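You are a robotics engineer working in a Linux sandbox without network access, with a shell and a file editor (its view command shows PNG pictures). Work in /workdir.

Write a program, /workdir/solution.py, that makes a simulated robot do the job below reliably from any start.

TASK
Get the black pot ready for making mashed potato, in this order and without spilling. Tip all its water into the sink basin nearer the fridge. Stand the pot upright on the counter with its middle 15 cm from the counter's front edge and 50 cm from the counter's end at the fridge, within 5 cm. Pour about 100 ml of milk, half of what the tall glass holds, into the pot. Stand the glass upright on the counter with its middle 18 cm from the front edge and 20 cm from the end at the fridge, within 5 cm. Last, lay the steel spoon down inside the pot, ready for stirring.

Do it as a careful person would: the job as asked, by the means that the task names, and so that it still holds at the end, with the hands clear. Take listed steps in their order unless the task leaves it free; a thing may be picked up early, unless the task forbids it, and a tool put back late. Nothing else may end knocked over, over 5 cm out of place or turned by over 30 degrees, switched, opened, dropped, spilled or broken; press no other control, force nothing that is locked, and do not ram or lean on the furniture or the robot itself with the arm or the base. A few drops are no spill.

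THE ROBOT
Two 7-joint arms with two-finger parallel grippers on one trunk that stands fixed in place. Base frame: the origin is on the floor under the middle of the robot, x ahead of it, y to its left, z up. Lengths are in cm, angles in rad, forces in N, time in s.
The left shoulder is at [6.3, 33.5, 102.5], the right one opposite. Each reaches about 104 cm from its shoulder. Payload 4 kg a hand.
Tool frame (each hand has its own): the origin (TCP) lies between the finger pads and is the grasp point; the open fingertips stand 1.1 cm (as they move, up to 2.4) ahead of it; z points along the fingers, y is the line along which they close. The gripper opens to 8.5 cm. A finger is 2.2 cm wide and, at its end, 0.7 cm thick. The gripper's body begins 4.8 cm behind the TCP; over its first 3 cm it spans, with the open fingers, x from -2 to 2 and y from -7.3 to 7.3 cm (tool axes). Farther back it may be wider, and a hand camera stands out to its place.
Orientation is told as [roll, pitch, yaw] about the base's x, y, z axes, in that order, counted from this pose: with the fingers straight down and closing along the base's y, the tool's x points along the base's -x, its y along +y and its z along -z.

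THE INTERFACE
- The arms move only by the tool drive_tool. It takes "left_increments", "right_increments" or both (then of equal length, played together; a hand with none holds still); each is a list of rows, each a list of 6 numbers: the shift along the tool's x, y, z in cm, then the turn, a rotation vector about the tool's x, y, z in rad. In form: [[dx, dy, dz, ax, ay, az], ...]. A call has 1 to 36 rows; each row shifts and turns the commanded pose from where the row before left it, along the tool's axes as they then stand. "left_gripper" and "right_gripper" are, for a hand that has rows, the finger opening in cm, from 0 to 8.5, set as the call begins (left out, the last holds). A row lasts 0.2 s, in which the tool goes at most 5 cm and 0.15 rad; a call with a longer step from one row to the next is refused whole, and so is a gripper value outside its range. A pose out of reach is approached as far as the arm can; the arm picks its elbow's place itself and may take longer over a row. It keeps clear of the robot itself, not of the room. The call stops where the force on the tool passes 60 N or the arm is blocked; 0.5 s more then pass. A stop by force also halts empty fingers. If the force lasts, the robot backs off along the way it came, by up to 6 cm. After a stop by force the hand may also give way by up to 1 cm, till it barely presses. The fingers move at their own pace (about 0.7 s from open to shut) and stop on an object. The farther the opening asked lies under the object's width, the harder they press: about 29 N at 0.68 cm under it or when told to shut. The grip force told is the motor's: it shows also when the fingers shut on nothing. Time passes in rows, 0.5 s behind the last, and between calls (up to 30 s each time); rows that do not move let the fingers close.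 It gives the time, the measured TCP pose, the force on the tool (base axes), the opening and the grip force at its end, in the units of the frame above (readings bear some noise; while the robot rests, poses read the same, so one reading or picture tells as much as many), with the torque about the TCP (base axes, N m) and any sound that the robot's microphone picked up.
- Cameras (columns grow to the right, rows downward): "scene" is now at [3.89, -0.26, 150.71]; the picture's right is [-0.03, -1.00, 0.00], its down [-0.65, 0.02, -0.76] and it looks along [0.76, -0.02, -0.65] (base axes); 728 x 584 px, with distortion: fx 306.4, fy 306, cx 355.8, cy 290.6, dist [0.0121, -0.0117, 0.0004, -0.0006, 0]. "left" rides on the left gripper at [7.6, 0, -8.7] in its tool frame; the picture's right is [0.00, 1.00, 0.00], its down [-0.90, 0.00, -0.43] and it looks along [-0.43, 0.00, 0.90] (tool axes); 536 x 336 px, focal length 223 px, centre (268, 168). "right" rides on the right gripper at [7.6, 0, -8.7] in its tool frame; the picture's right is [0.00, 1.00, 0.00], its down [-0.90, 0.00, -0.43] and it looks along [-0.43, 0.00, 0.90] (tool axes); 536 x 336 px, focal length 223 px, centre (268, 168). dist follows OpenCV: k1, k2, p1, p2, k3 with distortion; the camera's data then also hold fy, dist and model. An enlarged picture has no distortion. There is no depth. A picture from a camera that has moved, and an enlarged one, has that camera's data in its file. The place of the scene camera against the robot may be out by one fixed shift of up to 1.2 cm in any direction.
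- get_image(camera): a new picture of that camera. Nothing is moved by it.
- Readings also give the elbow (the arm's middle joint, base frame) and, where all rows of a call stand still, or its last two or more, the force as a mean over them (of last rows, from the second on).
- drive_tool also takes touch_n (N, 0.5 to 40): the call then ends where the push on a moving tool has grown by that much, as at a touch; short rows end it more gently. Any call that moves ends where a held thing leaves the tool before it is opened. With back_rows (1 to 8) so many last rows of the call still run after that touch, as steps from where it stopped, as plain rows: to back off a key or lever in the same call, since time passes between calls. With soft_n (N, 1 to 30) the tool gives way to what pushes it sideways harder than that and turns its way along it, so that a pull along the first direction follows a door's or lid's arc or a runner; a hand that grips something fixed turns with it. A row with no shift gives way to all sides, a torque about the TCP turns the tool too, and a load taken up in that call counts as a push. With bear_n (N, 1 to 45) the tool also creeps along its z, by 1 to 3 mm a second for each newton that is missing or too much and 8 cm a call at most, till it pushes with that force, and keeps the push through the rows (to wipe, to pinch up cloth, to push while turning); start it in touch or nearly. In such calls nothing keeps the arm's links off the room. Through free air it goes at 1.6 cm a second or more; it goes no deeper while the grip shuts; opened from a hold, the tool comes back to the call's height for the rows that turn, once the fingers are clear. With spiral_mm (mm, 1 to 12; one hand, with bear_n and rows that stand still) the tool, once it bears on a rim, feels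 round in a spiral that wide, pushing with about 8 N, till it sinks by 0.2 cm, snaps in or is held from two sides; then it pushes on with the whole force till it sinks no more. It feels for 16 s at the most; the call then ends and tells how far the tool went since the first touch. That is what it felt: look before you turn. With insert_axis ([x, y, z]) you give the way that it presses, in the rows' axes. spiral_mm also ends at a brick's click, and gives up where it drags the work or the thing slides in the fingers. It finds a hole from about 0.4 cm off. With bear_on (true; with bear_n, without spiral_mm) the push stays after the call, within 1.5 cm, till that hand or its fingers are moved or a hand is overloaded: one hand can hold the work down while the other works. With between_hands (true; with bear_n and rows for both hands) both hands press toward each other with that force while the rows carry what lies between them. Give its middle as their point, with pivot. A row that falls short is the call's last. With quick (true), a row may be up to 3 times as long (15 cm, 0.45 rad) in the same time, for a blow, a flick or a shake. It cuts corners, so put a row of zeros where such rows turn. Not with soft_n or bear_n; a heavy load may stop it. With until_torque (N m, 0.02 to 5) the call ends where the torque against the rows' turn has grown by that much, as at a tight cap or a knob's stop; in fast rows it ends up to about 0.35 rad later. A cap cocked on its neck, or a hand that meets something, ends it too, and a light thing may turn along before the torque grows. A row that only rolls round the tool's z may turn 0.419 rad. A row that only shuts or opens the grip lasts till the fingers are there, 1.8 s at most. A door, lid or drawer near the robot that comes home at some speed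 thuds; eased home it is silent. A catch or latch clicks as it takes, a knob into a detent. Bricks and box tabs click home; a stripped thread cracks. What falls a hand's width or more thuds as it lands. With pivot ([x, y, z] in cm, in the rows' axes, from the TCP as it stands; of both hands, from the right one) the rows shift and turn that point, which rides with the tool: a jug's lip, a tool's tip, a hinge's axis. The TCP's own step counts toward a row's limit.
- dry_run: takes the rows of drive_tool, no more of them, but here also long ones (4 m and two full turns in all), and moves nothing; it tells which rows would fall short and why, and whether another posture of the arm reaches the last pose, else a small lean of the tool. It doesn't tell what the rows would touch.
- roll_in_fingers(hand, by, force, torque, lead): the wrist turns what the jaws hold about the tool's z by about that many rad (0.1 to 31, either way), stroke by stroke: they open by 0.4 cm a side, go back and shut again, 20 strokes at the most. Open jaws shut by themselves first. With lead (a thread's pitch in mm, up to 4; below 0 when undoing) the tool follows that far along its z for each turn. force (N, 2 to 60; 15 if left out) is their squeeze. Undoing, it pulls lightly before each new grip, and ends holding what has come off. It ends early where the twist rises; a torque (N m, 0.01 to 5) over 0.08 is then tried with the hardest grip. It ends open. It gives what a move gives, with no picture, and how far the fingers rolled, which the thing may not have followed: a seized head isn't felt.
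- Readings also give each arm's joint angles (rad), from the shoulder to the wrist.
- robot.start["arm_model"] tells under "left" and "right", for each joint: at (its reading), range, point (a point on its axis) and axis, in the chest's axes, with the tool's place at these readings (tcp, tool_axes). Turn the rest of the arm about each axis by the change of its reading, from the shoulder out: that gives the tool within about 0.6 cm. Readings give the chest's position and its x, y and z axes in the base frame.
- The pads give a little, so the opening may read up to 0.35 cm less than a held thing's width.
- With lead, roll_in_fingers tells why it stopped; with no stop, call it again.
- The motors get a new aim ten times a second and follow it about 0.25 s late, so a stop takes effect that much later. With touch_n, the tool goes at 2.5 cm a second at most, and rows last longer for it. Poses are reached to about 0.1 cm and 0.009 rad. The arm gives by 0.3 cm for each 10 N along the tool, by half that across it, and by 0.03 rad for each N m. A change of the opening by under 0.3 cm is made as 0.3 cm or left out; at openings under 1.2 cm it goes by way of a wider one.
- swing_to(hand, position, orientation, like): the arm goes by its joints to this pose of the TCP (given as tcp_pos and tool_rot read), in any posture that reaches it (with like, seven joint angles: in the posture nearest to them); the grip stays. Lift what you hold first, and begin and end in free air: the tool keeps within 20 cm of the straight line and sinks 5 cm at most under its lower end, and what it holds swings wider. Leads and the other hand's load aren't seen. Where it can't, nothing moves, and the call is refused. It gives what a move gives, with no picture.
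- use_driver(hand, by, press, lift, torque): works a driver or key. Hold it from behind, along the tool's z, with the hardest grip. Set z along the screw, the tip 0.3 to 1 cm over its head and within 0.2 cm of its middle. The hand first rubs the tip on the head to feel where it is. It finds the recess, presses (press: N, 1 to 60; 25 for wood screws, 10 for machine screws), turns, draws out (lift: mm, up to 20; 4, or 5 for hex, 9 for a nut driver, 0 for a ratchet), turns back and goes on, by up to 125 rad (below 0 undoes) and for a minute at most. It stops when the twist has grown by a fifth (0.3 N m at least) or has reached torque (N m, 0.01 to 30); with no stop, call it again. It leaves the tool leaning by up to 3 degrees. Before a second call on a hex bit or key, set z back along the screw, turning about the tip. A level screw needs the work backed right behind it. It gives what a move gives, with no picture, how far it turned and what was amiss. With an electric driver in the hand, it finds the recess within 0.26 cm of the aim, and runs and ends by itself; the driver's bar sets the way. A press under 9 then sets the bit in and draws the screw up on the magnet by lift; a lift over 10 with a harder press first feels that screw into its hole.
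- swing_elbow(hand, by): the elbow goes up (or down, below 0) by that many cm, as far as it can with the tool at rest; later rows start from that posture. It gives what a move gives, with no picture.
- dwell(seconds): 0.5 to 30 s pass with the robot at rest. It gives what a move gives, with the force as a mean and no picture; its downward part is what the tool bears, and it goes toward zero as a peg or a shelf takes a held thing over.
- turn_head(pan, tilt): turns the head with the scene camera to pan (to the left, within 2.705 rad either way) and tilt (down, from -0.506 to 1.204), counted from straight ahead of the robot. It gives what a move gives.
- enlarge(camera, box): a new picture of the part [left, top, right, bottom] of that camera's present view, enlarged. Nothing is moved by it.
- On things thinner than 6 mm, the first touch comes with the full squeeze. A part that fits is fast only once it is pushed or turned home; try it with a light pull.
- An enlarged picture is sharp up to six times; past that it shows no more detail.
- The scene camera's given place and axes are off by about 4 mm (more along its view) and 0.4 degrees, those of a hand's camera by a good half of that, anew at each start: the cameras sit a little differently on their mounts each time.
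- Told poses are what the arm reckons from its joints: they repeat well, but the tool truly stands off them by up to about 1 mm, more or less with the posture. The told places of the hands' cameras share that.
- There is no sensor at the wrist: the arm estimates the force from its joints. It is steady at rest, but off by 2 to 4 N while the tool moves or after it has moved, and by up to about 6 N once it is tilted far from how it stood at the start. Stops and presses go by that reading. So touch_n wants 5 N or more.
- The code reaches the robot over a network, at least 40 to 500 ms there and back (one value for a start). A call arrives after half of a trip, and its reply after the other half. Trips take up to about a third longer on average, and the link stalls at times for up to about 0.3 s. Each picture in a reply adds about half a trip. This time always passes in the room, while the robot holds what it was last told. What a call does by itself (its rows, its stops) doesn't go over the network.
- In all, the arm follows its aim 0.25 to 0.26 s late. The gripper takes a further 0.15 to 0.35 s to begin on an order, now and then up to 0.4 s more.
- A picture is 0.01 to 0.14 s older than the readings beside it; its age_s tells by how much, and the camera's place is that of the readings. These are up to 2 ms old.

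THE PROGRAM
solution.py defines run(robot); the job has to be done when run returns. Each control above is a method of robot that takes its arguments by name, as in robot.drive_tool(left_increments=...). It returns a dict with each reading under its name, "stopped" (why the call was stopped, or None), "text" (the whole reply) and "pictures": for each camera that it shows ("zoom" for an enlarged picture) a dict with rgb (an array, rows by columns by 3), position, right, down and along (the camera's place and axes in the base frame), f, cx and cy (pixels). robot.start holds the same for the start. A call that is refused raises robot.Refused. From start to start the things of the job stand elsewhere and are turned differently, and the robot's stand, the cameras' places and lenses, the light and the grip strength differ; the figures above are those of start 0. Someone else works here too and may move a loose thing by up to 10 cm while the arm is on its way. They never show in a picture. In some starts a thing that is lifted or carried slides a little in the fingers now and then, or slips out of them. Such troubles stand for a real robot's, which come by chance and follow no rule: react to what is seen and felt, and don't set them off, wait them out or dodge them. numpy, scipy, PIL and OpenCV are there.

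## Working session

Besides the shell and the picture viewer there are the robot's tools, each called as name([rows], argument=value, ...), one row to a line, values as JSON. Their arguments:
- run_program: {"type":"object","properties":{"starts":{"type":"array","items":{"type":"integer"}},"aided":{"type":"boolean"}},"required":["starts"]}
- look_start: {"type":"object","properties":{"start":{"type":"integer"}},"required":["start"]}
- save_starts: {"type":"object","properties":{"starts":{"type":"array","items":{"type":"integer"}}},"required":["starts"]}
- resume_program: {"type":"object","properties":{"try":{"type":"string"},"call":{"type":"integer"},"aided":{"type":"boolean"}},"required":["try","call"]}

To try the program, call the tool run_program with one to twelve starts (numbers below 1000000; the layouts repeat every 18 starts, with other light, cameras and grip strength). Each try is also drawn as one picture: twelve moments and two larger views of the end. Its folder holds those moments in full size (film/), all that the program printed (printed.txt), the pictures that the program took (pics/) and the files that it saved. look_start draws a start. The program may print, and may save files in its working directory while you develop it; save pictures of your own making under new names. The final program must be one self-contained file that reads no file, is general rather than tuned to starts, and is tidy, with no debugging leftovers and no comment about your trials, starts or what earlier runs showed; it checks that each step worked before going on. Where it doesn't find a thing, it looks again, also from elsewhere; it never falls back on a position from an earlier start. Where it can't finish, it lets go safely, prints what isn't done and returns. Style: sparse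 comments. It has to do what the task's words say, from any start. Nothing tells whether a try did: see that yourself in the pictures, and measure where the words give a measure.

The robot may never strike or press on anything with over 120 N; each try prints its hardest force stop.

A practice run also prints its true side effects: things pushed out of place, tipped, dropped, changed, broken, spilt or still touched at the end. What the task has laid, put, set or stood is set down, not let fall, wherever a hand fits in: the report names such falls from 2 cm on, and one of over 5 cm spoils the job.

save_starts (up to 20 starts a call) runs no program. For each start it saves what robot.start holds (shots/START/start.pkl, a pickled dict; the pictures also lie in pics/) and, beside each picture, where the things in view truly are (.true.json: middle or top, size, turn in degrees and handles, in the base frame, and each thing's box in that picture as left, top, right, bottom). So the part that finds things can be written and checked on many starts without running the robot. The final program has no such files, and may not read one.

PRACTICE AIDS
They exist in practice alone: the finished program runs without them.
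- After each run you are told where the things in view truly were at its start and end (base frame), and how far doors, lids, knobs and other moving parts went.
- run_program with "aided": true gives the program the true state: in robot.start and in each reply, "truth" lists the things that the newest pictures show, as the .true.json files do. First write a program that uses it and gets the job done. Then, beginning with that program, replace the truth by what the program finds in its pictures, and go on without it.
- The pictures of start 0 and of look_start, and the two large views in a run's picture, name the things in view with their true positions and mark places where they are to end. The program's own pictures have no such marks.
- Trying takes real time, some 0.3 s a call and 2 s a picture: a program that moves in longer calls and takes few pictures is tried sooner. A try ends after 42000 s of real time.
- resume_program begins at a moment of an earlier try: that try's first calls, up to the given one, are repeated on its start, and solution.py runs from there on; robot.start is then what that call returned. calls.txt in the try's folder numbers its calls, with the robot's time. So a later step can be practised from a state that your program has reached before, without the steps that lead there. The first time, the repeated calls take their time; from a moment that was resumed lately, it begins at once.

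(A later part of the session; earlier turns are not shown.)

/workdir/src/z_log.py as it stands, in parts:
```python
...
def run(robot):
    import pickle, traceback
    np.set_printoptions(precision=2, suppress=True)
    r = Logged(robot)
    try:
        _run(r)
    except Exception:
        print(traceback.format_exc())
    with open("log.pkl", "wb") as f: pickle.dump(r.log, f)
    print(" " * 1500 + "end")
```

run_program(starts=[6,7,8,9,10,11,12,13,14,15,16,17], aided=true)

```text
start 6: the program ran to its end; ended at 382 s after 187 calls; force stops 0; side effects: none; picture: runs/008_start6/film.png
truly, at the start (base frame, cm): black pot middle [55.6, 4.5, 96.8], turned -163.0 degrees; far sink bowl middle [74.3, 41.8, 83.0], turned 180.0 degrees; sink counter middle [75.1, 54.9, 94.6], turned 180.0 degrees; tall glass middle [67.7, -37.1, 99.0], turned 73.0 degrees; counter beside the fridge top [62.0, -31.0, 91.5], turned 180.0 degrees; spoon middle [47.4, -39.2, 92.4], turned 71.0 degrees
truly, at the end (base frame, cm): black pot middle [56.0, -3.0, 96.8], turned 180.0 degrees; far sink bowl middle [74.3, 41.8, 83.0], turned 180.0 degrees; sink counter middle [75.1, 54.9, 94.6], turned 180.0 degrees; tall glass middle [67.5, -37.8, 99.0], turned 71.0 degrees; counter beside the fridge top [62.0, -31.0, 91.5], turned 180.0 degrees; spoon middle [48.6, -39.6, 92.4], turned 94.0 degrees; pink dishcloth middle [46.7, 54.7, 92.8], its own corners [[50.3, 59.4, 92.2], [49.8, 59.7, 92.6], [48.4, 61.2, 92.6], [50.3, 59.6, 93.7]], 28% lying open
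truly, parts that move: dishwasher power button slides from 0 (shut) to 2 (open) mm: -0 at the start, -0 to -0 on the way, -0 at the end; dishwasher program dial turns from 0 (shut) to 240 (open) degrees: 0 at the start, 0 to 0 on the way, 0 at the end; dishwasher start button slides from 0 (shut) to 2 (open) mm: -0 at the start, -0 to -0 on the way, -0 at the end; tap spout turns from -60 (shut) to 60 (open) degrees: 14 at the start, 14 to 14 on the way, 14 at the end; tap lever turns from 0 (shut) to 70 (open) degrees: 0 at the start, 0 to 0 on the way, 0 at the end; soap pump slides from 0 (shut) to 13 (open) mm: -0 at the start, -0 to -0 on the way, -0 at the end
hanged by as much as was asked; the commanded pose now lies on the row's line, as far along as the tool got
   TRUE tall glass [67.5, -37.9, 99.0] 71.0 0
184 drive_tool t 366.0 rt 1671 5 
      l [67.16, -37.68, 95.59] F [-0.6, 2.1, 3.2] w 8.53 0.0 q [1.08, 1.32, -0.08, 0.61, -1.45, -0.82, 1.28]
   NOTE stops so far: 5
   TRUE tall glass [67.5, -37.8, 99.0] 71.0 0
185 drive_tool t 369.8 rt 1675 15 
      l [60.36, -35.66, 109.62] F [-1.7, 1.3, 2.2] w 8.53 0.0 q [1.13, 1.0, -0.12, 0.87, -1.5, -0.92, 1.36]
   NOTE stops so far: 5
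186 drive_tool t 374.2 rt 1679 17 
      l [45.59, 13.43, 125.99] F [-3.2, 2.8, 2.9] w 8.53 0.1 q [1.03, -0.18, -0.08, 2.17, -1.54, -1.06, 1.18]
   NOTE stops so far: 5
187 swing_to t 382.2 rt 1688 0 
      l [33.91, 31.73, 125.7] F [1.0, 2.2, 3.7] w 8.53 0.0 q [-0.03, -0.47, 0.53, 1.89, -0.7, 1.35, 1.29]
   NOTE stops so far: 5
Not done: pour the milk into the pot; stand the glass at its place; lay the spoon in the pot; clear the hands and check the result
                                                                                                                                                                                                                                                                                                                                                                                                                                                                                                                                                                                                                                                                                                                                                                                                                                                                                                                                                                                                                                                                                                                                                                                                                                                                                                                                                                                                                                                                                                                                                            end

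start 7: the program ran to its end; ended at 194 s after 144 calls; force stops 0; side effects: none; picture: runs/008_start7/film.png
truly, at the start (base frame, cm): black pot middle [45.6, 4.5, 96.8], turned -163.0 degrees; far sink bowl middle [64.3, 41.8, 83.0], turned 180.0 degrees; sink counter middle [65.1, 54.9, 94.6], turned 180.0 degrees; tall glass middle [41.5, -30.9, 99.0], turned -179.0 degrees; counter beside the fridge top [52.0, -31.0, 91.5], turned 180.0 degrees; spoon middle [55.2, -44.1, 92.4], turned -162.0 degrees; colander middle [70.3, 1.5, 98.5], turned -148.0 degrees; dishwasher program dial middle [34.5, -15.0, 79.5], turned to 0.0 degrees (shut 0.0, open 240.0); dishwasher power button middle [35.4, -9.0, 78.9], slid to -0.0 (shut 0.0, open 0.2)
truly, at the end (base frame, cm): black pot middle [46.1, -3.1, 96.8], turned -174.0 degrees; far sink bowl middle [64.3, 41.8, 83.0], turned 180.0 degrees; sink counter middle [65.1, 54.9, 94.6], turned 180.0 degrees; tall glass middle [50.2, -33.0, 99.0], turned -158.0 degrees; counter beside the fridge top [52.0, -31.0, 91.5], turned 180.0 degrees; spoon middle [46.2, -3.0, 92.8], turned -159.0 degrees; pink dishcloth middle [36.7, 54.7, 92.8], its own corners [[40.3, 59.4, 92.2], [39.8, 59.7, 92.6], [38.4, 61.2, 92.6], [40.3, 59.6, 93.7]], 28% lying open
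truly, parts that move: dishwasher program dial turns from 0 (shut) to 240 (open) degrees: 0 at the start, 0 to 0 on the way, 0 at the end; dishwasher power button slides from 0 (shut) to 2 (open) mm: -0 at the start, -0 to -0 on the way, -0 at the end; dishwasher start button slides from 0 (shut) to 2 (open) mm: -0 at the start, -0 to -0 on the way, -0 at the end; tap spout turns from -60 (shut) to 60 (open) degrees: 14 at the start, 14 to 14 on the way, 14 at the end; tap lever turns from 0 (shut) to 70 (open) degrees: 0 at the start, 0 to 0 on the way, 0 at the end; soap pump slides from 0 (shut) to 13 (open) mm: -0 at the start, -0 to -0 on the way, -0 at the end
0.48, 0.41, -0.12, 1.15, -0.08, 1.56, -0.23]
137 enlarge {'camera': 'left', 'box': [264, 87, 417, 183]}
   NOTE 3.50 times; it has an f, cx and cy of its own
138 enlarge {'camera': 'right', 'box': [125, 22, 444, 222]}
   NOTE 1.68 times; it has an f, cx and cy of its own
139 enlarge {'camera': 'scene', 'box': [294, 295, 448, 419]}
   NOTE 4.69 times; it has an f, cx and cy of its own
140 drive_tool t 193.1 rt 1450 17 
      r [30.03, -37.19, 132.63] F [-0.8, 1.9, -0.5] w 8.53 0.0 q [-0.11, -0.56, 0.4, 1.62, -0.42, 1.44, 0.78]
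141 enlarge {'camera': 'scene', 'box': [243, 235, 501, 442]}
   NOTE 2.81 times; it has an f, cx and cy of its own
142 enlarge {'camera': 'left', 'box': [214, 37, 480, 203]}
   NOTE 2.02 times; it has an f, cx and cy of its own
143 enlarge {'camera': 'scene', 'box': [462, 268, 593, 373]}
   NOTE 5.54 times; it has an f, cx and cy of its own
144 enlarge {'camera': 'right', 'box': [211, 116, 353, 205]}
   NOTE 3.78 times; it has an f, cx and cy of its own
Done.
                                                                                                                                                                                                                                                                                                                                                                                                                                                                                                                                                                                                                                                                                                                                                                                                                                                                                                                                                                                                                                                                                                                                                                                                                                                                                                                                                                                                                                                                                                                                                            end

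start 8: the program ran to its end; ended at 229 s after 144 calls; force stops 0; side effects: none; picture: runs/008_start8/film.png
truly, at the start (base frame, cm): black pot middle [45.6, 4.5, 96.8], turned -163.0 degrees; far sink bowl middle [64.3, 41.8, 83.0], turned 180.0 degrees; sink counter middle [65.1, 54.9, 94.6], turned 180.0 degrees; tall glass middle [41.8, -23.3, 99.0], turned -158.0 degrees; counter beside the fridge top [52.0, -31.0, 91.5], turned 180.0 degrees; spoon middle [43.6, -43.3, 92.4], turned 4.0 degrees; dishwasher program dial middle [34.5, -15.0, 79.5], turned to 0.0 degrees (shut 0.0, open 240.0); colander middle [70.3, 1.5, 98.5], turned -148.0 degrees
truly, at the end (base frame, cm): black pot middle [46.0, -3.0, 96.8], turned -168.0 degrees; far sink bowl middle [64.3, 41.8, 83.0], turned 180.0 degrees; sink counter middle [65.1, 54.9, 94.6], turned 180.0 degrees; tall glass middle [50.1, -33.2, 99.0], turned -150.0 degrees; counter beside the fridge top [52.0, -31.0, 91.5], turned 180.0 degrees; spoon middle [45.8, -3.0, 92.8], turned -3.0 degrees; pink dishcloth middle [36.7, 54.7, 92.8], its own corners [[40.3, 59.4, 92.2], [39.8, 59.7, 92.6], [38.4, 61.2, 92.6], [40.3, 59.6, 93.7]], 28% lying open
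truly, parts that move: dishwasher program dial turns from 0 (shut) to 240 (open) degrees: 0 at the start, 0 to 0 on the way, 0 at the end; dishwasher power button slides from 0 (shut) to 2 (open) mm: -0 at the start, -0 to -0 on the way, -0 at the end; dishwasher start button slides from 0 (shut) to 2 (open) mm: -0 at the start, -0 to -0 on the way, -0 at the end; tap spout turns from -60 (shut) to 60 (open) degrees: 14 at the start, 14 to 14 on the way, 14 at the end; tap lever turns from 0 (shut) to 70 (open) degrees: 0 at the start, 0 to 0 on the way, 0 at the end; soap pump slides from 0 (shut) to 13 (open) mm: -0 at the start, -0 to -0 on the way, -0 at the end
0 q [0.4, 0.4, -0.51, 1.22, 0.34, 1.46, -0.93]
137 enlarge {'camera': 'left', 'box': [264, 89, 417, 185]}
   NOTE 3.50 times; it has an f, cx and cy of its own
138 enlarge {'camera': 'right', 'box': [118, 65, 417, 252]}
   NOTE 1.79 times; it has an f, cx and cy of its own
139 enlarge {'camera': 'scene', 'box': [299, 294, 438, 405]}
   NOTE 5.24 times; it has an f, cx and cy of its own
140 drive_tool t 227.4 rt 1534 24 
      r [29.9, -37.11, 132.75] F [2.1, 2.0, 0.6] w 8.48 0.0 q [-0.31, -0.52, 0.37, 1.61, -0.54, 1.52, 0.91]
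141 enlarge {'camera': 'scene', 'box': [253, 240, 486, 426]}
   NOTE 3.13 times; it has an f, cx and cy of its own
142 enlarge {'camera': 'left', 'box': [214, 39, 480, 206]}
   NOTE 2.01 times; it has an f, cx and cy of its own
143 enlarge {'camera': 'scene', 'box': [452, 269, 570, 364]}
   NOTE 6.12 times; it has an f, cx and cy of its own
144 enlarge {'camera': 'right', 'box': [212, 117, 354, 205]}
   NOTE 3.78 times; it has an f, cx and cy of its own
Done.
                                                                                                                                                                                                                                                                                                                                                                                                                                                                                                                                                                                                                                                                                                                                                                                                                                                                                                                                                                                                                                                                                                                                                                                                                                                                                                                                                                                                                                                                                                                                                            end

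start 9: the program ran to its end; ended at 219 s after 144 calls; force stops 0; side effects: none; picture: runs/008_start9/film.png
truly, at the start (base frame, cm): black pot middle [50.6, 4.5, 96.8], turned -163.0 degrees; far sink bowl middle [69.3, 41.8, 83.0], turned 180.0 degrees; sink counter middle [70.1, 54.9, 94.6], turned 180.0 degrees; tall glass middle [68.2, -28.7, 99.0], turned 32.0 degrees; counter beside the fridge top [57.0, -31.0, 91.5], turned 180.0 degrees; spoon middle [56.7, -47.0, 92.4], turned 177.0 degrees; dishwasher program dial middle [39.5, -15.0, 79.5], turned to 0.0 degrees (shut 0.0, open 240.0)
truly, at the end (base frame, cm): black pot middle [51.0, -3.0, 96.8], turned 180.0 degrees; far sink bowl middle [69.3, 41.8, 83.0], turned 180.0 degrees; sink counter middle [70.1, 54.9, 94.6], turned 180.0 degrees; tall glass middle [55.2, -32.9, 99.0], turned 13.0 degrees; counter beside the fridge top [57.0, -31.0, 91.5], turned 180.0 degrees; spoon middle [51.1, -2.9, 92.8], turned -180.0 degrees; pink dishcloth middle [41.7, 54.7, 92.8], its own corners [[45.3, 59.4, 92.2], [44.8, 59.7, 92.6], [43.4, 61.2, 92.6], [45.3, 59.6, 93.7]], 28% lying open
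truly, parts that move: dishwasher program dial turns from 0 (shut) to 240 (open) degrees: 0 at the start, 0 to 0 on the way, 0 at the end; dishwasher power button slides from 0 (shut) to 2 (open) mm: -0 at the start, -0 to -0 on the way, -0 at the end; dishwasher start button slides from 0 (shut) to 2 (open) mm: -0 at the start, -0 to -0 on the way, -0 at the end; tap spout turns from -60 (shut) to 60 (open) degrees: 14 at the start, 14 to 14 on the way, 14 at the end; tap lever turns from 0 (shut) to 70 (open) degrees: 0 at the start, 0 to 0 on the way, 0 at the end; soap pump slides from 0 (shut) to 13 (open) mm: -0 at the start, -0 to -0 on the way, -0 at the end
[0.58, 0.55, -0.04, 0.92, 0.02, 1.67, -0.61]
137 enlarge {'camera': 'left', 'box': [252, 78, 401, 171]}
   NOTE 3.60 times; it has an f, cx and cy of its own
138 enlarge {'camera': 'right', 'box': [108, 23, 428, 224]}
   NOTE 1.67 times; it has an f, cx and cy of its own
139 enlarge {'camera': 'scene', 'box': [296, 278, 444, 397]}
   NOTE 4.88 times; it has an f, cx and cy of its own
140 drive_tool t 217.3 rt 1509 21 
      r [30.09, -37.07, 132.71] F [-0.5, -0.8, 0.6] w 8.53 0.1 q [-0.11, -0.56, 0.39, 1.61, -0.42, 1.45, 0.77]
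141 enlarge {'camera': 'scene', 'box': [247, 220, 494, 418]}
   NOTE 2.94 times; it has an f, cx and cy of its own
142 enlarge {'camera': 'left', 'box': [204, 29, 460, 190]}
   NOTE 2.09 times; it has an f, cx and cy of its own
143 enlarge {'camera': 'scene', 'box': [458, 251, 583, 352]}
   NOTE 5.75 times; it has an f, cx and cy of its own
144 enlarge {'camera': 'right', 'box': [220, 99, 357, 185]}
   NOTE 3.91 times; it has an f, cx and cy of its own
Done.
                                                                                                                                                                                                                                                                                                                                                                                                                                                                                                                                                                                                                                                                                                                                                                                                                                                                                                                                                                                                                                                                                                                                                                                                                                                                                                                                                                                                                                                                                                                                                            end

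start 10: the program ran to its end; ended at 252 s after 144 calls; force stops 0; side effects: none; picture: runs/008_start10/film.png
truly, at the start (base frame, cm): black pot middle [55.6, 4.5, 96.8], turned -163.0 degrees; far sink bowl middle [74.3, 41.8, 83.0], turned 180.0 degrees; sink counter middle [75.1, 54.9, 94.6], turned 180.0 degrees; tall glass middle [51.0, -30.1, 99.0], turned 45.0 degrees; counter beside the fridge top [62.0, -31.0, 91.5], turned 180.0 degrees; spoon middle [57.9, -47.8, 92.4], turned 13.0 degrees; dishwasher program dial middle [44.5, -15.0, 79.5], turned to 0.0 degrees (shut 0.0, open 240.0)
truly, at the end (base frame, cm): black pot middle [56.1, -3.0, 96.8], turned -174.0 degrees; far sink bowl middle [74.3, 41.8, 83.0], turned 180.0 degrees; sink counter middle [75.1, 54.9, 94.6], turned 180.0 degrees; tall glass middle [60.1, -33.1, 99.0], turned 59.0 degrees; counter beside the fridge top [62.0, -31.0, 91.5], turned 180.0 degrees; spoon middle [56.2, -2.7, 92.8], turned -69.0 degrees; pink dishcloth middle [46.7, 54.7, 92.8], its own corners [[50.3, 59.4, 92.2], [49.8, 59.7, 92.6], [48.4, 61.2, 92.6], [50.3, 59.6, 93.7]], 28% lying open
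truly, parts that move: dishwasher program dial turns from 0 (shut) to 240 (open) degrees: 0 at the start, 0 to 0 on the way, 0 at the end; dishwasher power button slides from 0 (shut) to 2 (open) mm: -0 at the start, -0 to -0 on the way, -0 at the end; dishwasher start button slides from 0 (shut) to 2 (open) mm: -0 at the start, -0 to -0 on the way, -0 at the end; tap spout turns from -60 (shut) to 60 (open) degrees: 14 at the start, 14 to 14 on the way, 14 at the end; tap lever turns from 0 (shut) to 70 (open) degrees: 0 at the start, 0 to 0 on the way, 0 at the end; soap pump slides from 0 (shut) to 13 (open) mm: -0 at the start, -0 to -0 on the way, -0 at the end
 q [0.52, 0.7, 0.31, 0.65, -0.39, 1.81, -1.58]
137 enlarge {'camera': 'left', 'box': [240, 68, 384, 158]}
   NOTE 3.72 times; it has an f, cx and cy of its own
138 enlarge {'camera': 'right', 'box': [110, 16, 426, 214]}
   NOTE 1.70 times; it has an f, cx and cy of its own
139 enlarge {'camera': 'scene', 'box': [300, 263, 439, 375]}
   NOTE 5.18 times; it has an f, cx and cy of its own
140 drive_tool t 250.2 rt 1570 28 
      r [30.19, -37.22, 132.78] F [0.0, -1.0, 2.0] w 8.47 0.0 q [-0.02, -0.58, 0.4, 1.61, -0.36, 1.42, 0.71]
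141 enlarge {'camera': 'scene', 'box': [254, 208, 486, 393]}
   NOTE 3.14 times; it has an f, cx and cy of its own
142 enlarge {'camera': 'left', 'box': [192, 19, 440, 174]}
   NOTE 2.16 times; it has an f, cx and cy of its own
143 enlarge {'camera': 'scene', 'box': [453, 238, 571, 333]}
   NOTE 6.11 times; it has an f, cx and cy of its own
144 enlarge {'camera': 'right', 'box': [228, 85, 359, 167]}
   NOTE 4.09 times; it has an f, cx and cy of its own
Done.
                                                                                                                                                                                                                                                                                                                                                                                                                                                                                                                                                                                                                                                                                                                                                                                                                                                                                                                                                                                                                                                                                                                                                                                                                                                                                                                                                                                                                                                                                                                                                            end

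start 11: the program ran to its end; ended at 303 s after 191 calls; force stops 0; side effects: none; picture: runs/008_start11/film.png
truly, at the start (base frame, cm): black pot middle [50.6, 4.5, 96.8], turned -163.0 degrees; far sink bowl middle [69.3, 41.8, 83.0], turned 180.0 degrees; sink counter middle [70.1, 54.9, 94.6], turned 180.0 degrees; tall glass middle [41.9, -23.3, 99.0], turned -111.0 degrees; counter beside the fridge top [57.0, -31.0, 91.5], turned 180.0 degrees; spoon middle [57.2, -47.2, 92.4], turned -36.0 degrees; dishwasher program dial middle [39.5, -15.0, 79.5], turned to 0.0 degrees (shut 0.0, open 240.0); dishwasher power button middle [40.4, -9.0, 78.9], slid to -0.0 (shut 0.0, open 0.2)
truly, at the end (base frame, cm): black pot middle [51.0, -3.0, 96.8], turned -173.0 degrees; far sink bowl middle [69.3, 41.8, 83.0], turned 180.0 degrees; sink counter middle [70.1, 54.9, 94.6], turned 180.0 degrees; tall glass middle [55.3, -32.9, 99.0], turned -96.0 degrees; counter beside the fridge top [57.0, -31.0, 91.5], turned 180.0 degrees; spoon middle [50.5, -3.0, 92.8], turned -41.0 degrees; pink dishcloth middle [41.7, 54.7, 92.8], its own corners [[45.3, 59.4, 92.2], [44.8, 59.7, 92.6], [43.4, 61.2, 92.6], [45.3, 59.6, 93.7]], 28% lying open
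truly, parts that move: dishwasher program dial turns from 0 (shut) to 240 (open) degrees: 0 at the start, 0 to 0 on the way, 0 at the end; dishwasher power button slides from 0 (shut) to 2 (open) mm: -0 at the start, -0 to -0 on the way, -0 at the end; dishwasher start button slides from 0 (shut) to 2 (open) mm: -0 at the start, -0 to -0 on the way, -0 at the end; tap spout turns from -60 (shut) to 60 (open) degrees: 14 at the start, 14 to 14 on the way, 14 at the end; tap lever turns from 0 (shut) to 70 (open) degrees: 0 at the start, 0 to 0 on the way, 0 at the end; soap pump slides from 0 (shut) to 13 (open) mm: -0 at the start, -0 to -0 on the way, -0 at the end
q [0.59, 0.56, -0.19, 0.93, 0.28, 1.64, -1.38]
184 enlarge {'camera': 'left', 'box': [251, 79, 399, 172]}
   NOTE 3.61 times; it has an f, cx and cy of its own
185 enlarge {'camera': 'right', 'box': [117, 63, 418, 252]}
   NOTE 1.78 times; it has an f, cx and cy of its own
186 enlarge {'camera': 'scene', 'box': [307, 281, 429, 380]}
   NOTE 5.87 times; it has an f, cx and cy of its own
187 drive_tool t 301.4 rt 1585 27 
      r [30.33, -36.81, 133.16] F [0.1, 0.6, 0.1] w 8.53 0.2 q [-0.22, -0.53, 0.36, 1.6, -0.48, 1.48, 0.83]
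188 enlarge {'camera': 'scene', 'box': [266, 233, 471, 397]}
   NOTE 3.54 times; it has an f, cx and cy of its own
189 enlarge {'camera': 'left', 'box': [203, 29, 459, 190]}
   NOTE 2.09 times; it has an f, cx and cy of its own
190 enlarge {'camera': 'scene', 'box': [441, 259, 544, 342]}
   NOTE 7.00 times; it has an f, cx and cy of its own
191 enlarge {'camera': 'right', 'box': [220, 100, 356, 185]}
   NOTE 3.94 times; it has an f, cx and cy of its own
Done.
                                                                                                                                                                                                                                                                                                                                                                                                                                                                                                                                                                                                                                                                                                                                                                                                                                                                                                                                                                                                                                                                                                                                                                                                                                                                                                                                                                                                                                                                                                                                                            end

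start 12: the program ran to its end; ended at 202 s after 144 calls; force stops 0; side effects: none; picture: runs/008_start12/film.png
truly, at the start (base frame, cm): black pot middle [50.6, 4.5, 96.8], turned -163.0 degrees; far sink bowl middle [69.3, 41.8, 83.0], turned 180.0 degrees; sink counter middle [70.1, 54.9, 94.6], turned 180.0 degrees; tall glass middle [62.3, -27.0, 99.0], turned 91.0 degrees; counter beside the fridge top [57.0, -31.0, 91.5], turned 180.0 degrees; spoon middle [45.6, -42.7, 92.4], turned 93.0 degrees
truly, at the end (base frame, cm): black pot middle [50.8, -2.9, 96.8], turned 169.0 degrees; far sink bowl middle [69.3, 41.8, 83.0], turned 180.0 degrees; sink counter middle [70.1, 54.9, 94.6], turned 180.0 degrees; tall glass middle [55.1, -33.0, 99.0], turned 63.0 degrees; counter beside the fridge top [57.0, -31.0, 91.5], turned 180.0 degrees; spoon middle [50.8, -3.0, 92.8], turned 94.0 degrees; pink dishcloth middle [41.7, 54.7, 92.8], its own corners [[45.3, 59.4, 92.2], [44.8, 59.7, 92.6], [43.4, 61.2, 92.6], [45.3, 59.6, 93.7]], 28% lying open
truly, parts that move: dishwasher program dial turns from 0 (shut) to 240 (open) degrees: 0 at the start, 0 to 0 on the way, 0 at the end; dishwasher power button slides from 0 (shut) to 2 (open) mm: -0 at the start, -0 to -0 on the way, -0 at the end; dishwasher start button slides from 0 (shut) to 2 (open) mm: -0 at the start, -0 to -0 on the way, -0 at the end; tap spout turns from -60 (shut) to 60 (open) degrees: 14 at the start, 14 to 14 on the way, 14 at the end; tap lever turns from 0 (shut) to 70 (open) degrees: 0 at the start, 0 to 0 on the way, 0 at the end; soap pump slides from 0 (shut) to 13 (open) mm: -0 at the start, -0 to -0 on the way, -0 at the end
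 0.1 q [0.48, 0.61, -0.3, 0.85, 0.17, 1.71, -2.2]
137 enlarge {'camera': 'left', 'box': [252, 79, 401, 172]}
   NOTE 3.60 times; it has an f, cx and cy of its own
138 enlarge {'camera': 'right', 'box': [106, 23, 425, 223]}
   NOTE 1.68 times; it has an f, cx and cy of its own
139 enlarge {'camera': 'scene', 'box': [298, 280, 440, 394]}
   NOTE 5.10 times; it has an f, cx and cy of its own
140 drive_tool t 201.6 rt 1470 33 
      r [30.08, -37.11, 132.8] F [0.3, 0.5, 0.2] w 8.5 0.1 q [-0.44, -0.5, 0.34, 1.61, -0.6, 1.57, 0.98]
141 enlarge {'camera': 'scene', 'box': [251, 224, 488, 414]}
   NOTE 3.06 times; it has an f, cx and cy of its own
142 enlarge {'camera': 'left', 'box': [203, 29, 460, 190]}
   NOTE 2.09 times; it has an f, cx and cy of its own
143 enlarge {'camera': 'scene', 'box': [454, 254, 574, 350]}
   NOTE 6.05 times; it has an f, cx and cy of its own
144 enlarge {'camera': 'right', 'box': [220, 100, 356, 186]}
   NOTE 3.91 times; it has an f, cx and cy of its own
Done.
                                                                                                                                                                                                                                                                                                                                                                                                                                                                                                                                                                                                                                                                                                                                                                                                                                                                                                                                                                                                                                                                                                                                                                                                                                                                                                                                                                                                                                                            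                                                                                                end

start 13: the program ran to its end; ended at 272 s after 144 calls; force stops 0; side effects: none; picture: runs/008_start13/film.png
truly, at the start (base frame, cm): black pot middle [45.6, 4.5, 96.8], turned -163.0 degrees; far sink bowl middle [64.3, 41.8, 83.0], turned 180.0 degrees; sink counter middle [65.1, 54.9, 94.6], turned 180.0 degrees; tall glass middle [58.9, -25.7, 99.0], turned -83.0 degrees; counter beside the fridge top [52.0, -31.0, 91.5], turned 180.0 degrees; spoon middle [40.3, -47.5, 92.4], turned 146.0 degrees; dishwasher program dial middle [34.5, -15.0, 79.5], turned to 0.0 degrees (shut 0.0, open 240.0); colander middle [70.3, 1.5, 98.5], turned -148.0 degrees; dishwasher power button middle [35.4, -9.0, 78.9], slid to -0.0 (shut 0.0, open 0.2)
truly, at the end (base frame, cm): black pot middle [46.0, -3.1, 96.8], turned 162.0 degrees; far sink bowl middle [64.3, 41.8, 83.0], turned 180.0 degrees; sink counter middle [65.1, 54.9, 94.6], turned 180.0 degrees; tall glass middle [50.2, -32.9, 99.0], turned -123.0 degrees; counter beside the fridge top [52.0, -31.0, 91.5], turned 180.0 degrees; spoon middle [46.1, -3.2, 92.8], turned 146.0 degrees; pink dishcloth middle [36.7, 54.7, 92.8], its own corners [[40.3, 59.4, 92.2], [39.8, 59.7, 92.6], [38.4, 61.2, 92.6], [40.3, 59.6, 93.7]], 28% lying open
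truly, parts that move: dishwasher program dial turns from 0 (shut) to 240 (open) degrees: 0 at the start, 0 to 0 on the way, 0 at the end; dishwasher power button slides from 0 (shut) to 2 (open) mm: -0 at the start, -0 to -0 on the way, -0 at the end; dishwasher start button slides from 0 (shut) to 2 (open) mm: -0 at the start, -0 to -0 on the way, -0 at the end; tap spout turns from -60 (shut) to 60 (open) degrees: 14 at the start, 14 to 14 on the way, 14 at the end; tap lever turns from 0 (shut) to 70 (open) degrees: 0 at the start, 0 to 0 on the way, 0 at the end; soap pump slides from 0 (shut) to 13 (open) mm: -0 at the start, -0 to -0 on the way, -0 at the end
0.1 q [0.58, 0.57, -0.24, 0.9, 0.16, 1.81, -1.34]
137 enlarge {'camera': 'left', 'box': [265, 89, 418, 185]}
   NOTE 3.50 times; it has an f, cx and cy of its own
138 enlarge {'camera': 'right', 'box': [91, 24, 408, 223]}
   NOTE 1.69 times; it has an f, cx and cy of its own
139 enlarge {'camera': 'scene', 'box': [294, 295, 448, 419]}
   NOTE 4.69 times; it has an f, cx and cy of its own
140 drive_tool t 269.3 rt 1581 27 
      r [30.0, -37.1, 132.84] F [0.1, 0.4, -0.2] w 8.51 0.0 q [-0.26, -0.53, 0.37, 1.61, -0.5, 1.5, 0.87]
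141 enlarge {'camera': 'scene', 'box': [243, 235, 500, 442]}
   NOTE 2.81 times; it has an f, cx and cy of its own
142 enlarge {'camera': 'left', 'box': [216, 38, 481, 205]}
   NOTE 2.01 times; it has an f, cx and cy of its own
143 enlarge {'camera': 'scene', 'box': [461, 268, 591, 372]}
   NOTE 5.59 times; it has an f, cx and cy of its own
144 enlarge {'camera': 'right', 'box': [210, 116, 351, 204]}
   NOTE 3.80 times; it has an f, cx and cy of its own
Done.
                                                                                                                                                                                                                                                                                                                                                                                                                                                                                                                                                                                                                                                                                                                                                                                                                                                                                                                                                                                                                                                                                                                                                                                                                                                                                                                                                                                                                                                                                                                                                            end

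start 14: the program ran to its end; ended at 238 s after 145 calls; force stops 0; side effects: none; picture: runs/008_start14/film.png
truly, at the start (base frame, cm): black pot middle [50.6, 4.5, 96.8], turned -163.0 degrees; far sink bowl middle [69.3, 41.8, 83.0], turned 180.0 degrees; sink counter middle [70.1, 54.9, 94.6], turned 180.0 degrees; tall glass middle [50.5, -26.2, 99.0], turned 22.0 degrees; spoon middle [67.0, -34.3, 92.4], turned 86.0 degrees; dishwasher program dial middle [39.5, -15.0, 79.5], turned to 0.0 degrees (shut 0.0, open 240.0)
truly, at the end (base frame, cm): black pot middle [51.1, -1.5, 96.8], turned -162.0 degrees; far sink bowl middle [69.3, 41.8, 83.0], turned 180.0 degrees; sink counter middle [70.1, 54.9, 94.6], turned 180.0 degrees; tall glass middle [53.1, -33.0, 99.0], turned 18.0 degrees; counter beside the fridge top [57.0, -31.0, 91.5], turned 180.0 degrees; spoon middle [51.1, -1.6, 92.8], turned 94.0 degrees; pink dishcloth middle [41.7, 54.7, 92.8], its own corners [[45.3, 59.4, 92.2], [44.8, 59.7, 92.6], [43.4, 61.2, 92.6], [45.3, 59.6, 93.7]], 28% lying open
truly, parts that move: dishwasher program dial turns from 0 (shut) to 240 (open) degrees: 0 at the start, 0 to 0 on the way, 0 at the end; dishwasher power button slides from 0 (shut) to 2 (open) mm: -0 at the start, -0 to -0 on the way, -0 at the end; dishwasher start button slides from 0 (shut) to 2 (open) mm: -0 at the start, -0 to -0 on the way, -0 at the end; tap spout turns from -60 (shut) to 60 (open) degrees: 14 at the start, 14 to 14 on the way, 14 at the end; tap lever turns from 0 (shut) to 70 (open) degrees: 0 at the start, 0 to 0 on the way, 0 at the end; soap pump slides from 0 (shut) to 13 (open) mm: -0 at the start, -0 to -0 on the way, -0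 at the end
0 q [0.3, 0.39, -0.26, 1.25, -0.16, 1.25, 1.15]
138 enlarge {'camera': 'left', 'box': [247, 80, 397, 174]}
   NOTE 3.57 times; it has an f, cx and cy of its own
139 enlarge {'camera': 'right', 'box': [107, 87, 400, 271]}
   NOTE 1.83 times; it has an f, cx and cy of its own
140 enlarge {'camera': 'scene', 'box': [288, 278, 437, 398]}
   NOTE 4.84 times; it has an f, cx and cy of its own
141 drive_tool t 236.8 rt 1510 14 
      r [29.9, -37.1, 132.58] F [1.1, -0.5, -0.1] w 8.53 0.2 q [-0.3, -0.53, 0.37, 1.62, -0.53, 1.51, 0.9]
142 enlarge {'camera': 'scene', 'box': [238, 219, 487, 419]}
   NOTE 2.90 times; it has an f, cx and cy of its own
143 enlarge {'camera': 'left', 'box': [197, 30, 456, 193]}
   NOTE 2.06 times; it has an f, cx and cy of its own
144 enlarge {'camera': 'scene', 'box': [461, 258, 590, 361]}
   NOTE 5.64 times; it has an f, cx and cy of its own
145 enlarge {'camera': 'right', 'box': [217, 106, 356, 193]}
   NOTE 3.86 times; it has an f, cx and cy of its own
Done.
                                                                                                                                                                                                                                                                                                                                                                                                                                                                                                                                                                                                                                                                                                                                                                                                                                                                                                                                                                                                                                                                                                                                                                                                                                                                                                                                                                                                                                                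                                                                                                            end

start 15: the program ran to its end; ended at 200 s after 144 calls; force stops 0; side effects: none; picture: runs/008_start15/film.png
truly, at the start (base frame, cm): black pot middle [45.6, 9.5, 96.8], turned -163.0 degrees; far sink bowl middle [64.3, 46.8, 83.0], turned 180.0 degrees; sink counter middle [65.1, 59.9, 94.6], turned 180.0 degrees; tall glass middle [47.1, -19.1, 99.0], turned -33.0 degrees; counter beside the fridge top [52.0, -26.0, 91.5], turned 180.0 degrees; spoon middle [50.4, -40.0, 92.4], turned -7.0 degrees; dishwasher program dial middle [34.5, -10.0, 79.5], turned to 0.0 degrees (shut 0.0, open 240.0); colander middle [70.3, 6.5, 98.5], turned -148.0 degrees
truly, at the end (base frame, cm): black pot middle [46.2, 1.8, 96.8], turned -156.0 degrees; far sink bowl middle [64.3, 46.8, 83.0], turned 180.0 degrees; sink counter middle [65.1, 59.9, 94.6], turned 180.0 degrees; tall glass middle [50.2, -28.1, 99.0], turned -48.0 degrees; counter beside the fridge top [52.0, -26.0, 91.5], turned 180.0 degrees; spoon middle [46.0, 1.7, 92.8], turned -8.0 degrees; pink dishcloth middle [36.7, 59.7, 92.8], its own corners [[40.3, 64.4, 92.2], [39.8, 64.7, 92.6], [38.4, 66.2, 92.6], [40.4, 64.6, 93.7]], 28% lying open
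truly, parts that move: dishwasher program dial turns from 0 (shut) to 240 (open) degrees: 0 at the start, 0 to 0 on the way, 0 at the end; dishwasher power button slides from 0 (shut) to 2 (open) mm: -0 at the start, -0 to -0 on the way, -0 at the end; dishwasher start button slides from 0 (shut) to 2 (open) mm: -0 at the start, -0 to -0 on the way, -0 at the end; tap spout turns from -60 (shut) to 60 (open) degrees: 14 at the start, 14 to 14 on the way, 14 at the end; tap lever turns from 0 (shut) to 70 (open) degrees: 0 at the start, 0 to 0 on the way, 0 at the end; soap pump slides from 0 (shut) to 13 (open) mm: -0 at the start, -0 to -0 on the way, -0 at the end
 [0.31, 0.46, -0.73, 1.19, 0.4, 1.4, -1.1]
137 enlarge {'camera': 'left', 'box': [248, 96, 406, 195]}
   NOTE 3.39 times; it has an f, cx and cy of its own
138 enlarge {'camera': 'right', 'box': [133, 62, 432, 249]}
   NOTE 1.79 times; it has an f, cx and cy of its own
139 enlarge {'camera': 'scene', 'box': [278, 295, 416, 406]}
   NOTE 5.24 times; it has an f, cx and cy of its own
140 drive_tool t 199.6 rt 1477 26 
      r [29.73, -37.13, 132.68] F [-0.5, -2.2, -0.6] w 8.53 0.0 q [-0.56, -0.49, 0.31, 1.61, -0.65, 1.61, 1.04]
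141 enlarge {'camera': 'scene', 'box': [231, 241, 463, 427]}
   NOTE 3.13 times; it has an f, cx and cy of its own
142 enlarge {'camera': 'left', 'box': [196, 45, 470, 217]}
   NOTE 1.95 times; it has an f, cx and cy of its own
143 enlarge {'camera': 'scene', 'box': [429, 270, 547, 365]}
   NOTE 6.11 times; it has an f, cx and cy of its own
144 enlarge {'camera': 'right', 'box': [191, 108, 330, 196]}
   NOTE 3.82 times; it has an f, cx and cy of its own
Done.
                                                                                                                                                                                                                                                                                                                                                                                                                                                                                                                                                                                                                                                                                                                                                                                                                                                                                                                                                                                                                                                                                                                                                                                                                                                                                                                                                                                                                                                                                                                                                            end

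start 16: the program ran to its end; ended at 195 s after 144 calls; force stops 0; side effects: none; picture: runs/008_start16/film.png
truly, at the start (base frame, cm): black pot middle [50.6, 4.5, 96.8], turned -163.0 degrees; far sink bowl middle [69.3, 41.8, 83.0], turned 180.0 degrees; sink counter middle [70.1, 54.9, 94.6], turned 180.0 degrees; tall glass middle [65.1, -29.1, 99.0], turned -35.0 degrees; counter beside the fridge top [57.0, -31.0, 91.5], turned 180.0 degrees; spoon middle [53.0, -50.5, 92.4], turned 7.0 degrees; dishwasher program dial middle [39.5, -15.0, 79.5], turned to 0.0 degrees (shut 0.0, open 240.0); dishwasher power button middle [40.4, -9.0, 78.9], slid to -0.0 (shut 0.0, open 0.2)
truly, at the end (base frame, cm): black pot middle [50.9, -3.3, 96.8], turned -179.0 degrees; far sink bowl middle [69.3, 41.8, 83.0], turned 180.0 degrees; sink counter middle [70.1, 54.9, 94.6], turned 180.0 degrees; tall glass middle [55.3, -33.0, 99.0], turned -61.0 degrees; counter beside the fridge top [57.0, -31.0, 91.5], turned 180.0 degrees; spoon middle [50.7, -3.4, 92.8], turned 31.0 degrees; pink dishcloth middle [41.7, 54.7, 92.8], its own corners [[45.3, 59.4, 92.2], [44.8, 59.7, 92.6], [43.4, 61.2, 92.6], [45.3, 59.6, 93.7]], 28% lying open
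truly, parts that move: dishwasher program dial turns from 0 (shut) to 240 (open) degrees: 0 at the start, 0 to 0 on the way, 0 at the end; dishwasher power button slides from 0 (shut) to 2 (open) mm: -0 at the start, -0 to -0 on the way, -0 at the end; dishwasher start button slides from 0 (shut) to 2 (open) mm: -0 at the start, -0 to -0 on the way, -0 at the end; tap spout turns from -60 (shut) to 60 (open) degrees: 14 at the start, 14 to 14 on the way, 14 at the end; tap lever turns from 0 (shut) to 70 (open) degrees: 0 at the start, 0 to 0 on the way, 0 at the end; soap pump slides from 0 (shut) to 13 (open) mm: -0 at the start, -0 to -0 on the way, -0 at the end
.1 q [0.66, 0.64, -0.18, 0.8, 0.35, 1.78, -0.2]
137 enlarge {'camera': 'left', 'box': [251, 78, 399, 171]}
   NOTE 3.61 times; it has an f, cx and cy of its own
138 enlarge {'camera': 'right', 'box': [83, 40, 394, 234]}
   NOTE 1.72 times; it has an f, cx and cy of its own
139 enlarge {'camera': 'scene', 'box': [301, 280, 439, 390]}
   NOTE 5.28 times; it has an f, cx and cy of its own
140 drive_tool t 194.8 rt 1395 21 
      r [29.97, -37.09, 132.77] F [-0.2, -0.9, 2.1] w 8.53 0.1 q [-0.25, -0.53, 0.38, 1.61, -0.5, 1.5, 0.87]
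141 enlarge {'camera': 'scene', 'box': [256, 225, 486, 410]}
   NOTE 3.14 times; it has an f, cx and cy of its own
142 enlarge {'camera': 'left', 'box': [203, 29, 459, 189]}
   NOTE 2.09 times; it has an f, cx and cy of its own
143 enlarge {'camera': 'scene', 'box': [451, 254, 567, 347]}
   NOTE 6.25 times; it has an f, cx and cy of its own
144 enlarge {'camera': 'right', 'box': [221, 99, 358, 185]}
   NOTE 3.91 times; it has an f, cx and cy of its own
Done.
                                                                                                                                                                                                                                                                                                                                                                                                                                                                                                                                                                                                                                                                                                                                                                                                                                                                                                                                                                                                                                                                                                                                                                                                                                                                                                                                                                                                                                                                                                                                                            end

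start 17: the program ran to its end; ended at 306 s after 187 calls; force stops 0; side effects: none; picture: runs/008_start17/film.png
truly, at the start (base frame, cm): black pot middle [50.6, 4.5, 96.8], turned -163.0 degrees; far sink bowl middle [69.3, 41.8, 83.0], turned 180.0 degrees; sink counter middle [70.1, 54.9, 94.6], turned 180.0 degrees; tall glass middle [41.7, -30.6, 99.0], turned -56.0 degrees; counter beside the fridge top [57.0, -31.0, 91.5], turned 180.0 degrees; spoon middle [46.1, -49.2, 92.4], turned 158.0 degrees; dishwasher program dial middle [39.5, -15.0, 79.5], turned to 0.0 degrees (shut 0.0, open 240.0)
truly, at the end (base frame, cm): black pot middle [51.1, -3.1, 96.8], turned 180.0 degrees; far sink bowl middle [69.3, 41.8, 83.0], turned 180.0 degrees; sink counter middle [70.1, 54.9, 94.6], turned 180.0 degrees; tall glass middle [55.1, -33.0, 99.0], turned -24.0 degrees; counter beside the fridge top [57.0, -31.0, 91.5], turned 180.0 degrees; spoon middle [52.8, -43.9, 92.4], turned 161.0 degrees; pink dishcloth middle [41.7, 54.7, 92.8], its own corners [[45.3, 59.4, 92.2], [44.8, 59.7, 92.6], [43.4, 61.2, 92.6], [45.3, 59.6, 93.7]], 28% lying open
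truly, parts that move: dishwasher program dial turns from 0 (shut) to 240 (open) degrees: 0 at the start, 0 to 0 on the way, 0 at the end; dishwasher power button slides from 0 (shut) to 2 (open) mm: -0 at the start, -0 to -0 on the way, -0 at the end; dishwasher start button slides from 0 (shut) to 2 (open) mm: -0 at the start, -0 to -0 on the way, -0 at the end; tap spout turns from -60 (shut) to 60 (open) degrees: 14 at the start, 14 to 14 on the way, 14 at the end; tap lever turns from 0 (shut) to 70 (open) degrees: 0 at the start, 0 to 0 on the way, 0 at the end; soap pump slides from 0 (shut) to 13 (open) mm: -0 at the start, -0 to -0 on the way, -0 at the end
.86, 94.46] F [-2.4, 0.5, 1.2] w 2.57 0.0 q [-0.42, 0.27, -0.0, 2.0, -0.48, 0.58, 0.41]
   NOTE stopped in row 6 (right hand): the force on the tool changed by as much as was asked; the commanded pose now lies on the row's line, as far along as the tool got
184 drive_tool t 297.8 rt 1613 1 
      r [50.69, -43.78, 94.67] F [-2.5, -0.1, -1.7] w 2.6 0.0 q [-0.41, 0.27, -0.0, 2.0, -0.48, 0.59, 0.4]
Trouble while trying to lay the spoon in the pot: a hand met something on its way to the spoon
185 drive_tool t 299.6 rt 1616 5 
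      r [50.68, -43.78, 94.66] F [-2.4, -0.1, -1.7] w 2.6 0.1 q [-0.41, 0.27, -0.0, 2.0, -0.48, 0.59, 0.4]
186 drive_tool t 303.1 rt 1621 13 
      r [46.59, -43.83, 111.73] F [-1.8, 0.3, -0.8] w 2.6 0.0 q [-0.4, 0.01, 0.07, 1.71, -0.31, 1.12, 0.18]
187 drive_tool t 305.9 rt 1626 10 
      r [29.68, -37.11, 132.78] F [-2.7, -1.2, -0.9] w 8.53 0.0 q [-0.3, -0.53, 0.37, 1.61, -0.52, 1.52, 0.9]
Not done: lay the spoon in the pot; clear the hands and check the result
                                                                                                                                                                                                                                                                                                                                                                                                                                                                                                                                                                                                                                                                                                                                                                                                                                                                                                                                                                                                                                                                                                                                                                                                                                                                                                                                                                                                                                                                                                                                                            end
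```

```bash
cd /workdir && sed -i 's/print(" " \* 1500 + "end")/print(" " * 1500 + "\\n" * 1500 + "end")/' src/z_log.py; for s in 6 11 17; do echo == $s; grep -n "Trouble\|STOP" runs/008_start$s/printed.txt | cut -c1-170; done; for s in 6 7 8 9 10 11 12 13 14 15 16 17; do echo -n "$s: "; grep "^room" runs/008_start$s/printed.txt | sed 's/room for//; s/\(\.[0-9][0-9]\)[0-9]*/\1/' | tr '\n' '|'; echo; done
```

```text
== 6
105:47 drive_tool t 76.0 rt 1213 17 STOP stopped in row 10 (right hand): the force on the tool changed by as much as was asked; the commanded pose now lies on the row's l
165:72 drive_tool t 120.6 rt 1304 14 STOP stopped in row 14 (left hand): the arm was blocked; the commanded pose is now the measured one
170:Trouble while trying to pour the milk into the pot: stopped in row 14 (left hand): the arm was blocked; the commanded pose is now the measured one
179:75 drive_tool t 127.9 rt 1318 16 STOP stopped in row 15 (left hand): the force on the tool changed by as much as was asked; the commanded pose now lies on the row's l
244:99 drive_tool t 179.8 rt 1411 14 STOP stopped in row 14 (left hand): the arm was blocked; the commanded pose is now the measured one
249:Trouble while trying to pour the milk into the pot: stopped in row 14 (left hand): the arm was blocked; the commanded pose is now the measured one
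257:102 drive_tool t 186.8 rt 1425 17 STOP stopped in row 17 (left hand): the force on the tool changed by as much as was asked; the commanded pose now lies on the row's 
321:126 drive_tool t 238.4 rt 1508 13 STOP stopped in row 13 (left hand): the arm was blocked; the commanded pose is now the measured one
326:Trouble while trying to pour the milk into the pot: stopped in row 13 (left hand): the arm was blocked; the commanded pose is now the measured one
335:129 drive_tool t 246.3 rt 1521 17 STOP stopped in row 17 (left hand): the force on the tool changed by as much as was asked; the commanded pose now lies on the row's 
400:153 drive_tool t 298.5 rt 1591 13 STOP stopped in row 13 (left hand): the arm was blocked; the commanded pose is now the measured one
405:Trouble while trying to pour the milk into the pot: stopped in row 13 (left hand): the arm was blocked; the commanded pose is now the measured one
414:156 drive_tool t 304.8 rt 1601 17 STOP stopped in row 14 (left hand): the force on the tool changed by as much as was asked; the commanded pose now lies on the row's 
479:180 drive_tool t 356.1 rt 1659 14 STOP stopped in row 14 (left hand): the arm was blocked; the commanded pose is now the measured one
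484:Trouble while trying to pour the milk into the pot: stopped in row 14 (left hand): the arm was blocked; the commanded pose is now the measured one
492:183 drive_tool t 363.6 rt 1668 17 STOP stopped in row 17 (left hand): the force on the tool changed by as much as was asked; the commanded pose now lies on the row's 
== 11
63:30 drive_tool t 30.2 rt 78 13 STOP stopped in row 5 (left hand): the held thing left the tool; the commanded pose is now the measured one
68:Trouble while trying to tip the water into the sink: stopped in row 5 (left hand): the held thing left the tool; the commanded pose is now the measured one
78:34 drive_tool t 38.1 rt 95 17 STOP stopped in row 10 (right hand): the force on the tool changed by as much as was asked; the commanded pose now lies on the row's line
122:53 drive_tool t 64.7 rt 156 7 STOP stopped in row 7 (left hand): the held thing left the tool; the commanded pose is now the measured one
127:Trouble while trying to tip the water into the sink: stopped in row 7 (left hand): the held thing left the tool; the commanded pose is now the measured one
137:57 drive_tool t 72.5 rt 171 17 STOP stopped in row 13 (right hand): the force on the tool changed by as much as was asked; the commanded pose now lies on the row's li
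227:94 drive_tool t 143.0 rt 1296 17 STOP stopped in row 7 (right hand): the force on the tool changed by as much as was asked; the commanded pose now lies on the row's l
343:146 drive_tool t 226.6 rt 1468 16 STOP stopped in row 16 (left hand): the force on the tool changed by as much as was asked; the commanded pose now lies on the row's 
419:180 drive_tool t 288.2 rt 1570 15 STOP stopped in row 6 (right hand): the force on the tool changed by as much as was asked; the commanded pose now lies on the row's 
== 17
105:47 drive_tool t 77.1 rt 1182 17 STOP stopped in row 10 (right hand): the force on the tool changed by as much as was asked; the commanded pose now lies on the row's l
222:99 drive_tool t 169.6 rt 1373 17 STOP stopped in row 13 (left hand): the force on the tool changed by as much as was asked; the commanded pose now lies on the row's l
262:Trouble while trying to lay the spoon in the pot: the spoon is not where it was seen before
293:132 drive_tool t 224.8 rt 1478 13 STOP stopped in row 6 (right hand): the force on the tool changed by as much as was asked; the commanded pose now lies on the row's 
298:Trouble while trying to lay the spoon in the pot: a hand met something on its way to the spoon
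329:149 drive_tool t 248.6 rt 1524 12 STOP stopped in row 6 (right hand): the force on the tool changed by as much as was asked; the commanded pose now lies on the row's 
334:Trouble while trying to lay the spoon in the pot: a hand met something on its way to the spoon
365:166 drive_tool t 272.7 rt 1569 13 STOP stopped in row 6 (right hand): the force on the tool changed by as much as was asked; the commanded pose now lies on the row's 
370:Trouble while trying to lay the spoon in the pot: a hand met something on its way to the spoon
401:183 drive_tool t 296.7 rt 1611 12 STOP stopped in row 6 (right hand): the force on the tool changed by as much as was asked; the commanded pose now lies on the row's 
406:Trouble while trying to lay the spoon in the pot: a hand met something on its way to the spoon
6:  the hands at the pot 4.37| the pot at its place 6.04| the hand at the glass 6.58| the hand at the glass 6.67| the hand at the glass 6.77| the hand at the glass 6.97| the hand at the glass 7.16|
7:  the hands at the pot 4.38| the pot at its place 2.91| the hand at the glass 3.32| the glass at its place 2.17| the hand at the spoon 2.14| the hand over the pot 5.04|
8:  the hands at the pot 4.36| the pot at its place 0.27| the hand at the glass 0.19| the glass at its place 2.75| the hand at the spoon 2.96| the hand over the pot 6.30|
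9:  the hands at the pot 4.36| the pot at its place 3.05| the hand at the glass 3.06| the glass at its place 2.84| the hand at the spoon 2.93| the hand over the pot 5.37|
10:  the hands at the pot 4.37| the pot at its place 2.87| the hand at the glass 4.43| the glass at its place 2.87| the hand at the spoon 2.81| the hand over the pot 2.69|
11:  the hands at the pot 4.36| the hands at the pot 4.27| the hands at the pot 3.95| the pot at its place 2.22| the hand at the glass 2.16| the glass at its place 3.01| the hand at the spoon 3.01| the hand over the pot 8.20|
12:  the hands at the pot 4.37| the pot at its place 2.34| the hand at the glass 2.43| the glass at its place 3.12| the hand at the spoon 3.54| the hand over the pot 6.01|
13:  the hands at the pot 4.37| the pot at its place 2.21| the hand at the glass 2.39| the glass at its place 2.09| the hand at the spoon 3.90| the hand over the pot 4.16|
14:  the hands at the pot 4.37| the pot at its place 2.16| the hand at the glass 2.85| the glass at its place 1.76| the hand at the spoon 1.76| the hand over the pot 8.62|
15:  the hands at the pot 2.74| the pot at its place 0.54| the hand at the glass 0.54| the glass at its place 1.97| the hand at the spoon 1.87| the hand over the pot 6.99|
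16:  the hands at the pot 4.38| the pot at its place 3.40| the hand at the glass 3.40| the glass at its place 1.97| the hand at the spoon 1.97| the hand over the pot 4.79|
17:  the hands at the pot 4.38| the pot at its place 4.71| the hand at the glass 5.05| the glass at its place 3.12| the hand at the spoon 3.70| the hand at the spoon 2.69| the hand at the spoon 2.69| the hand at the spoon 2.69| the hand at the spoon 2.69|
```

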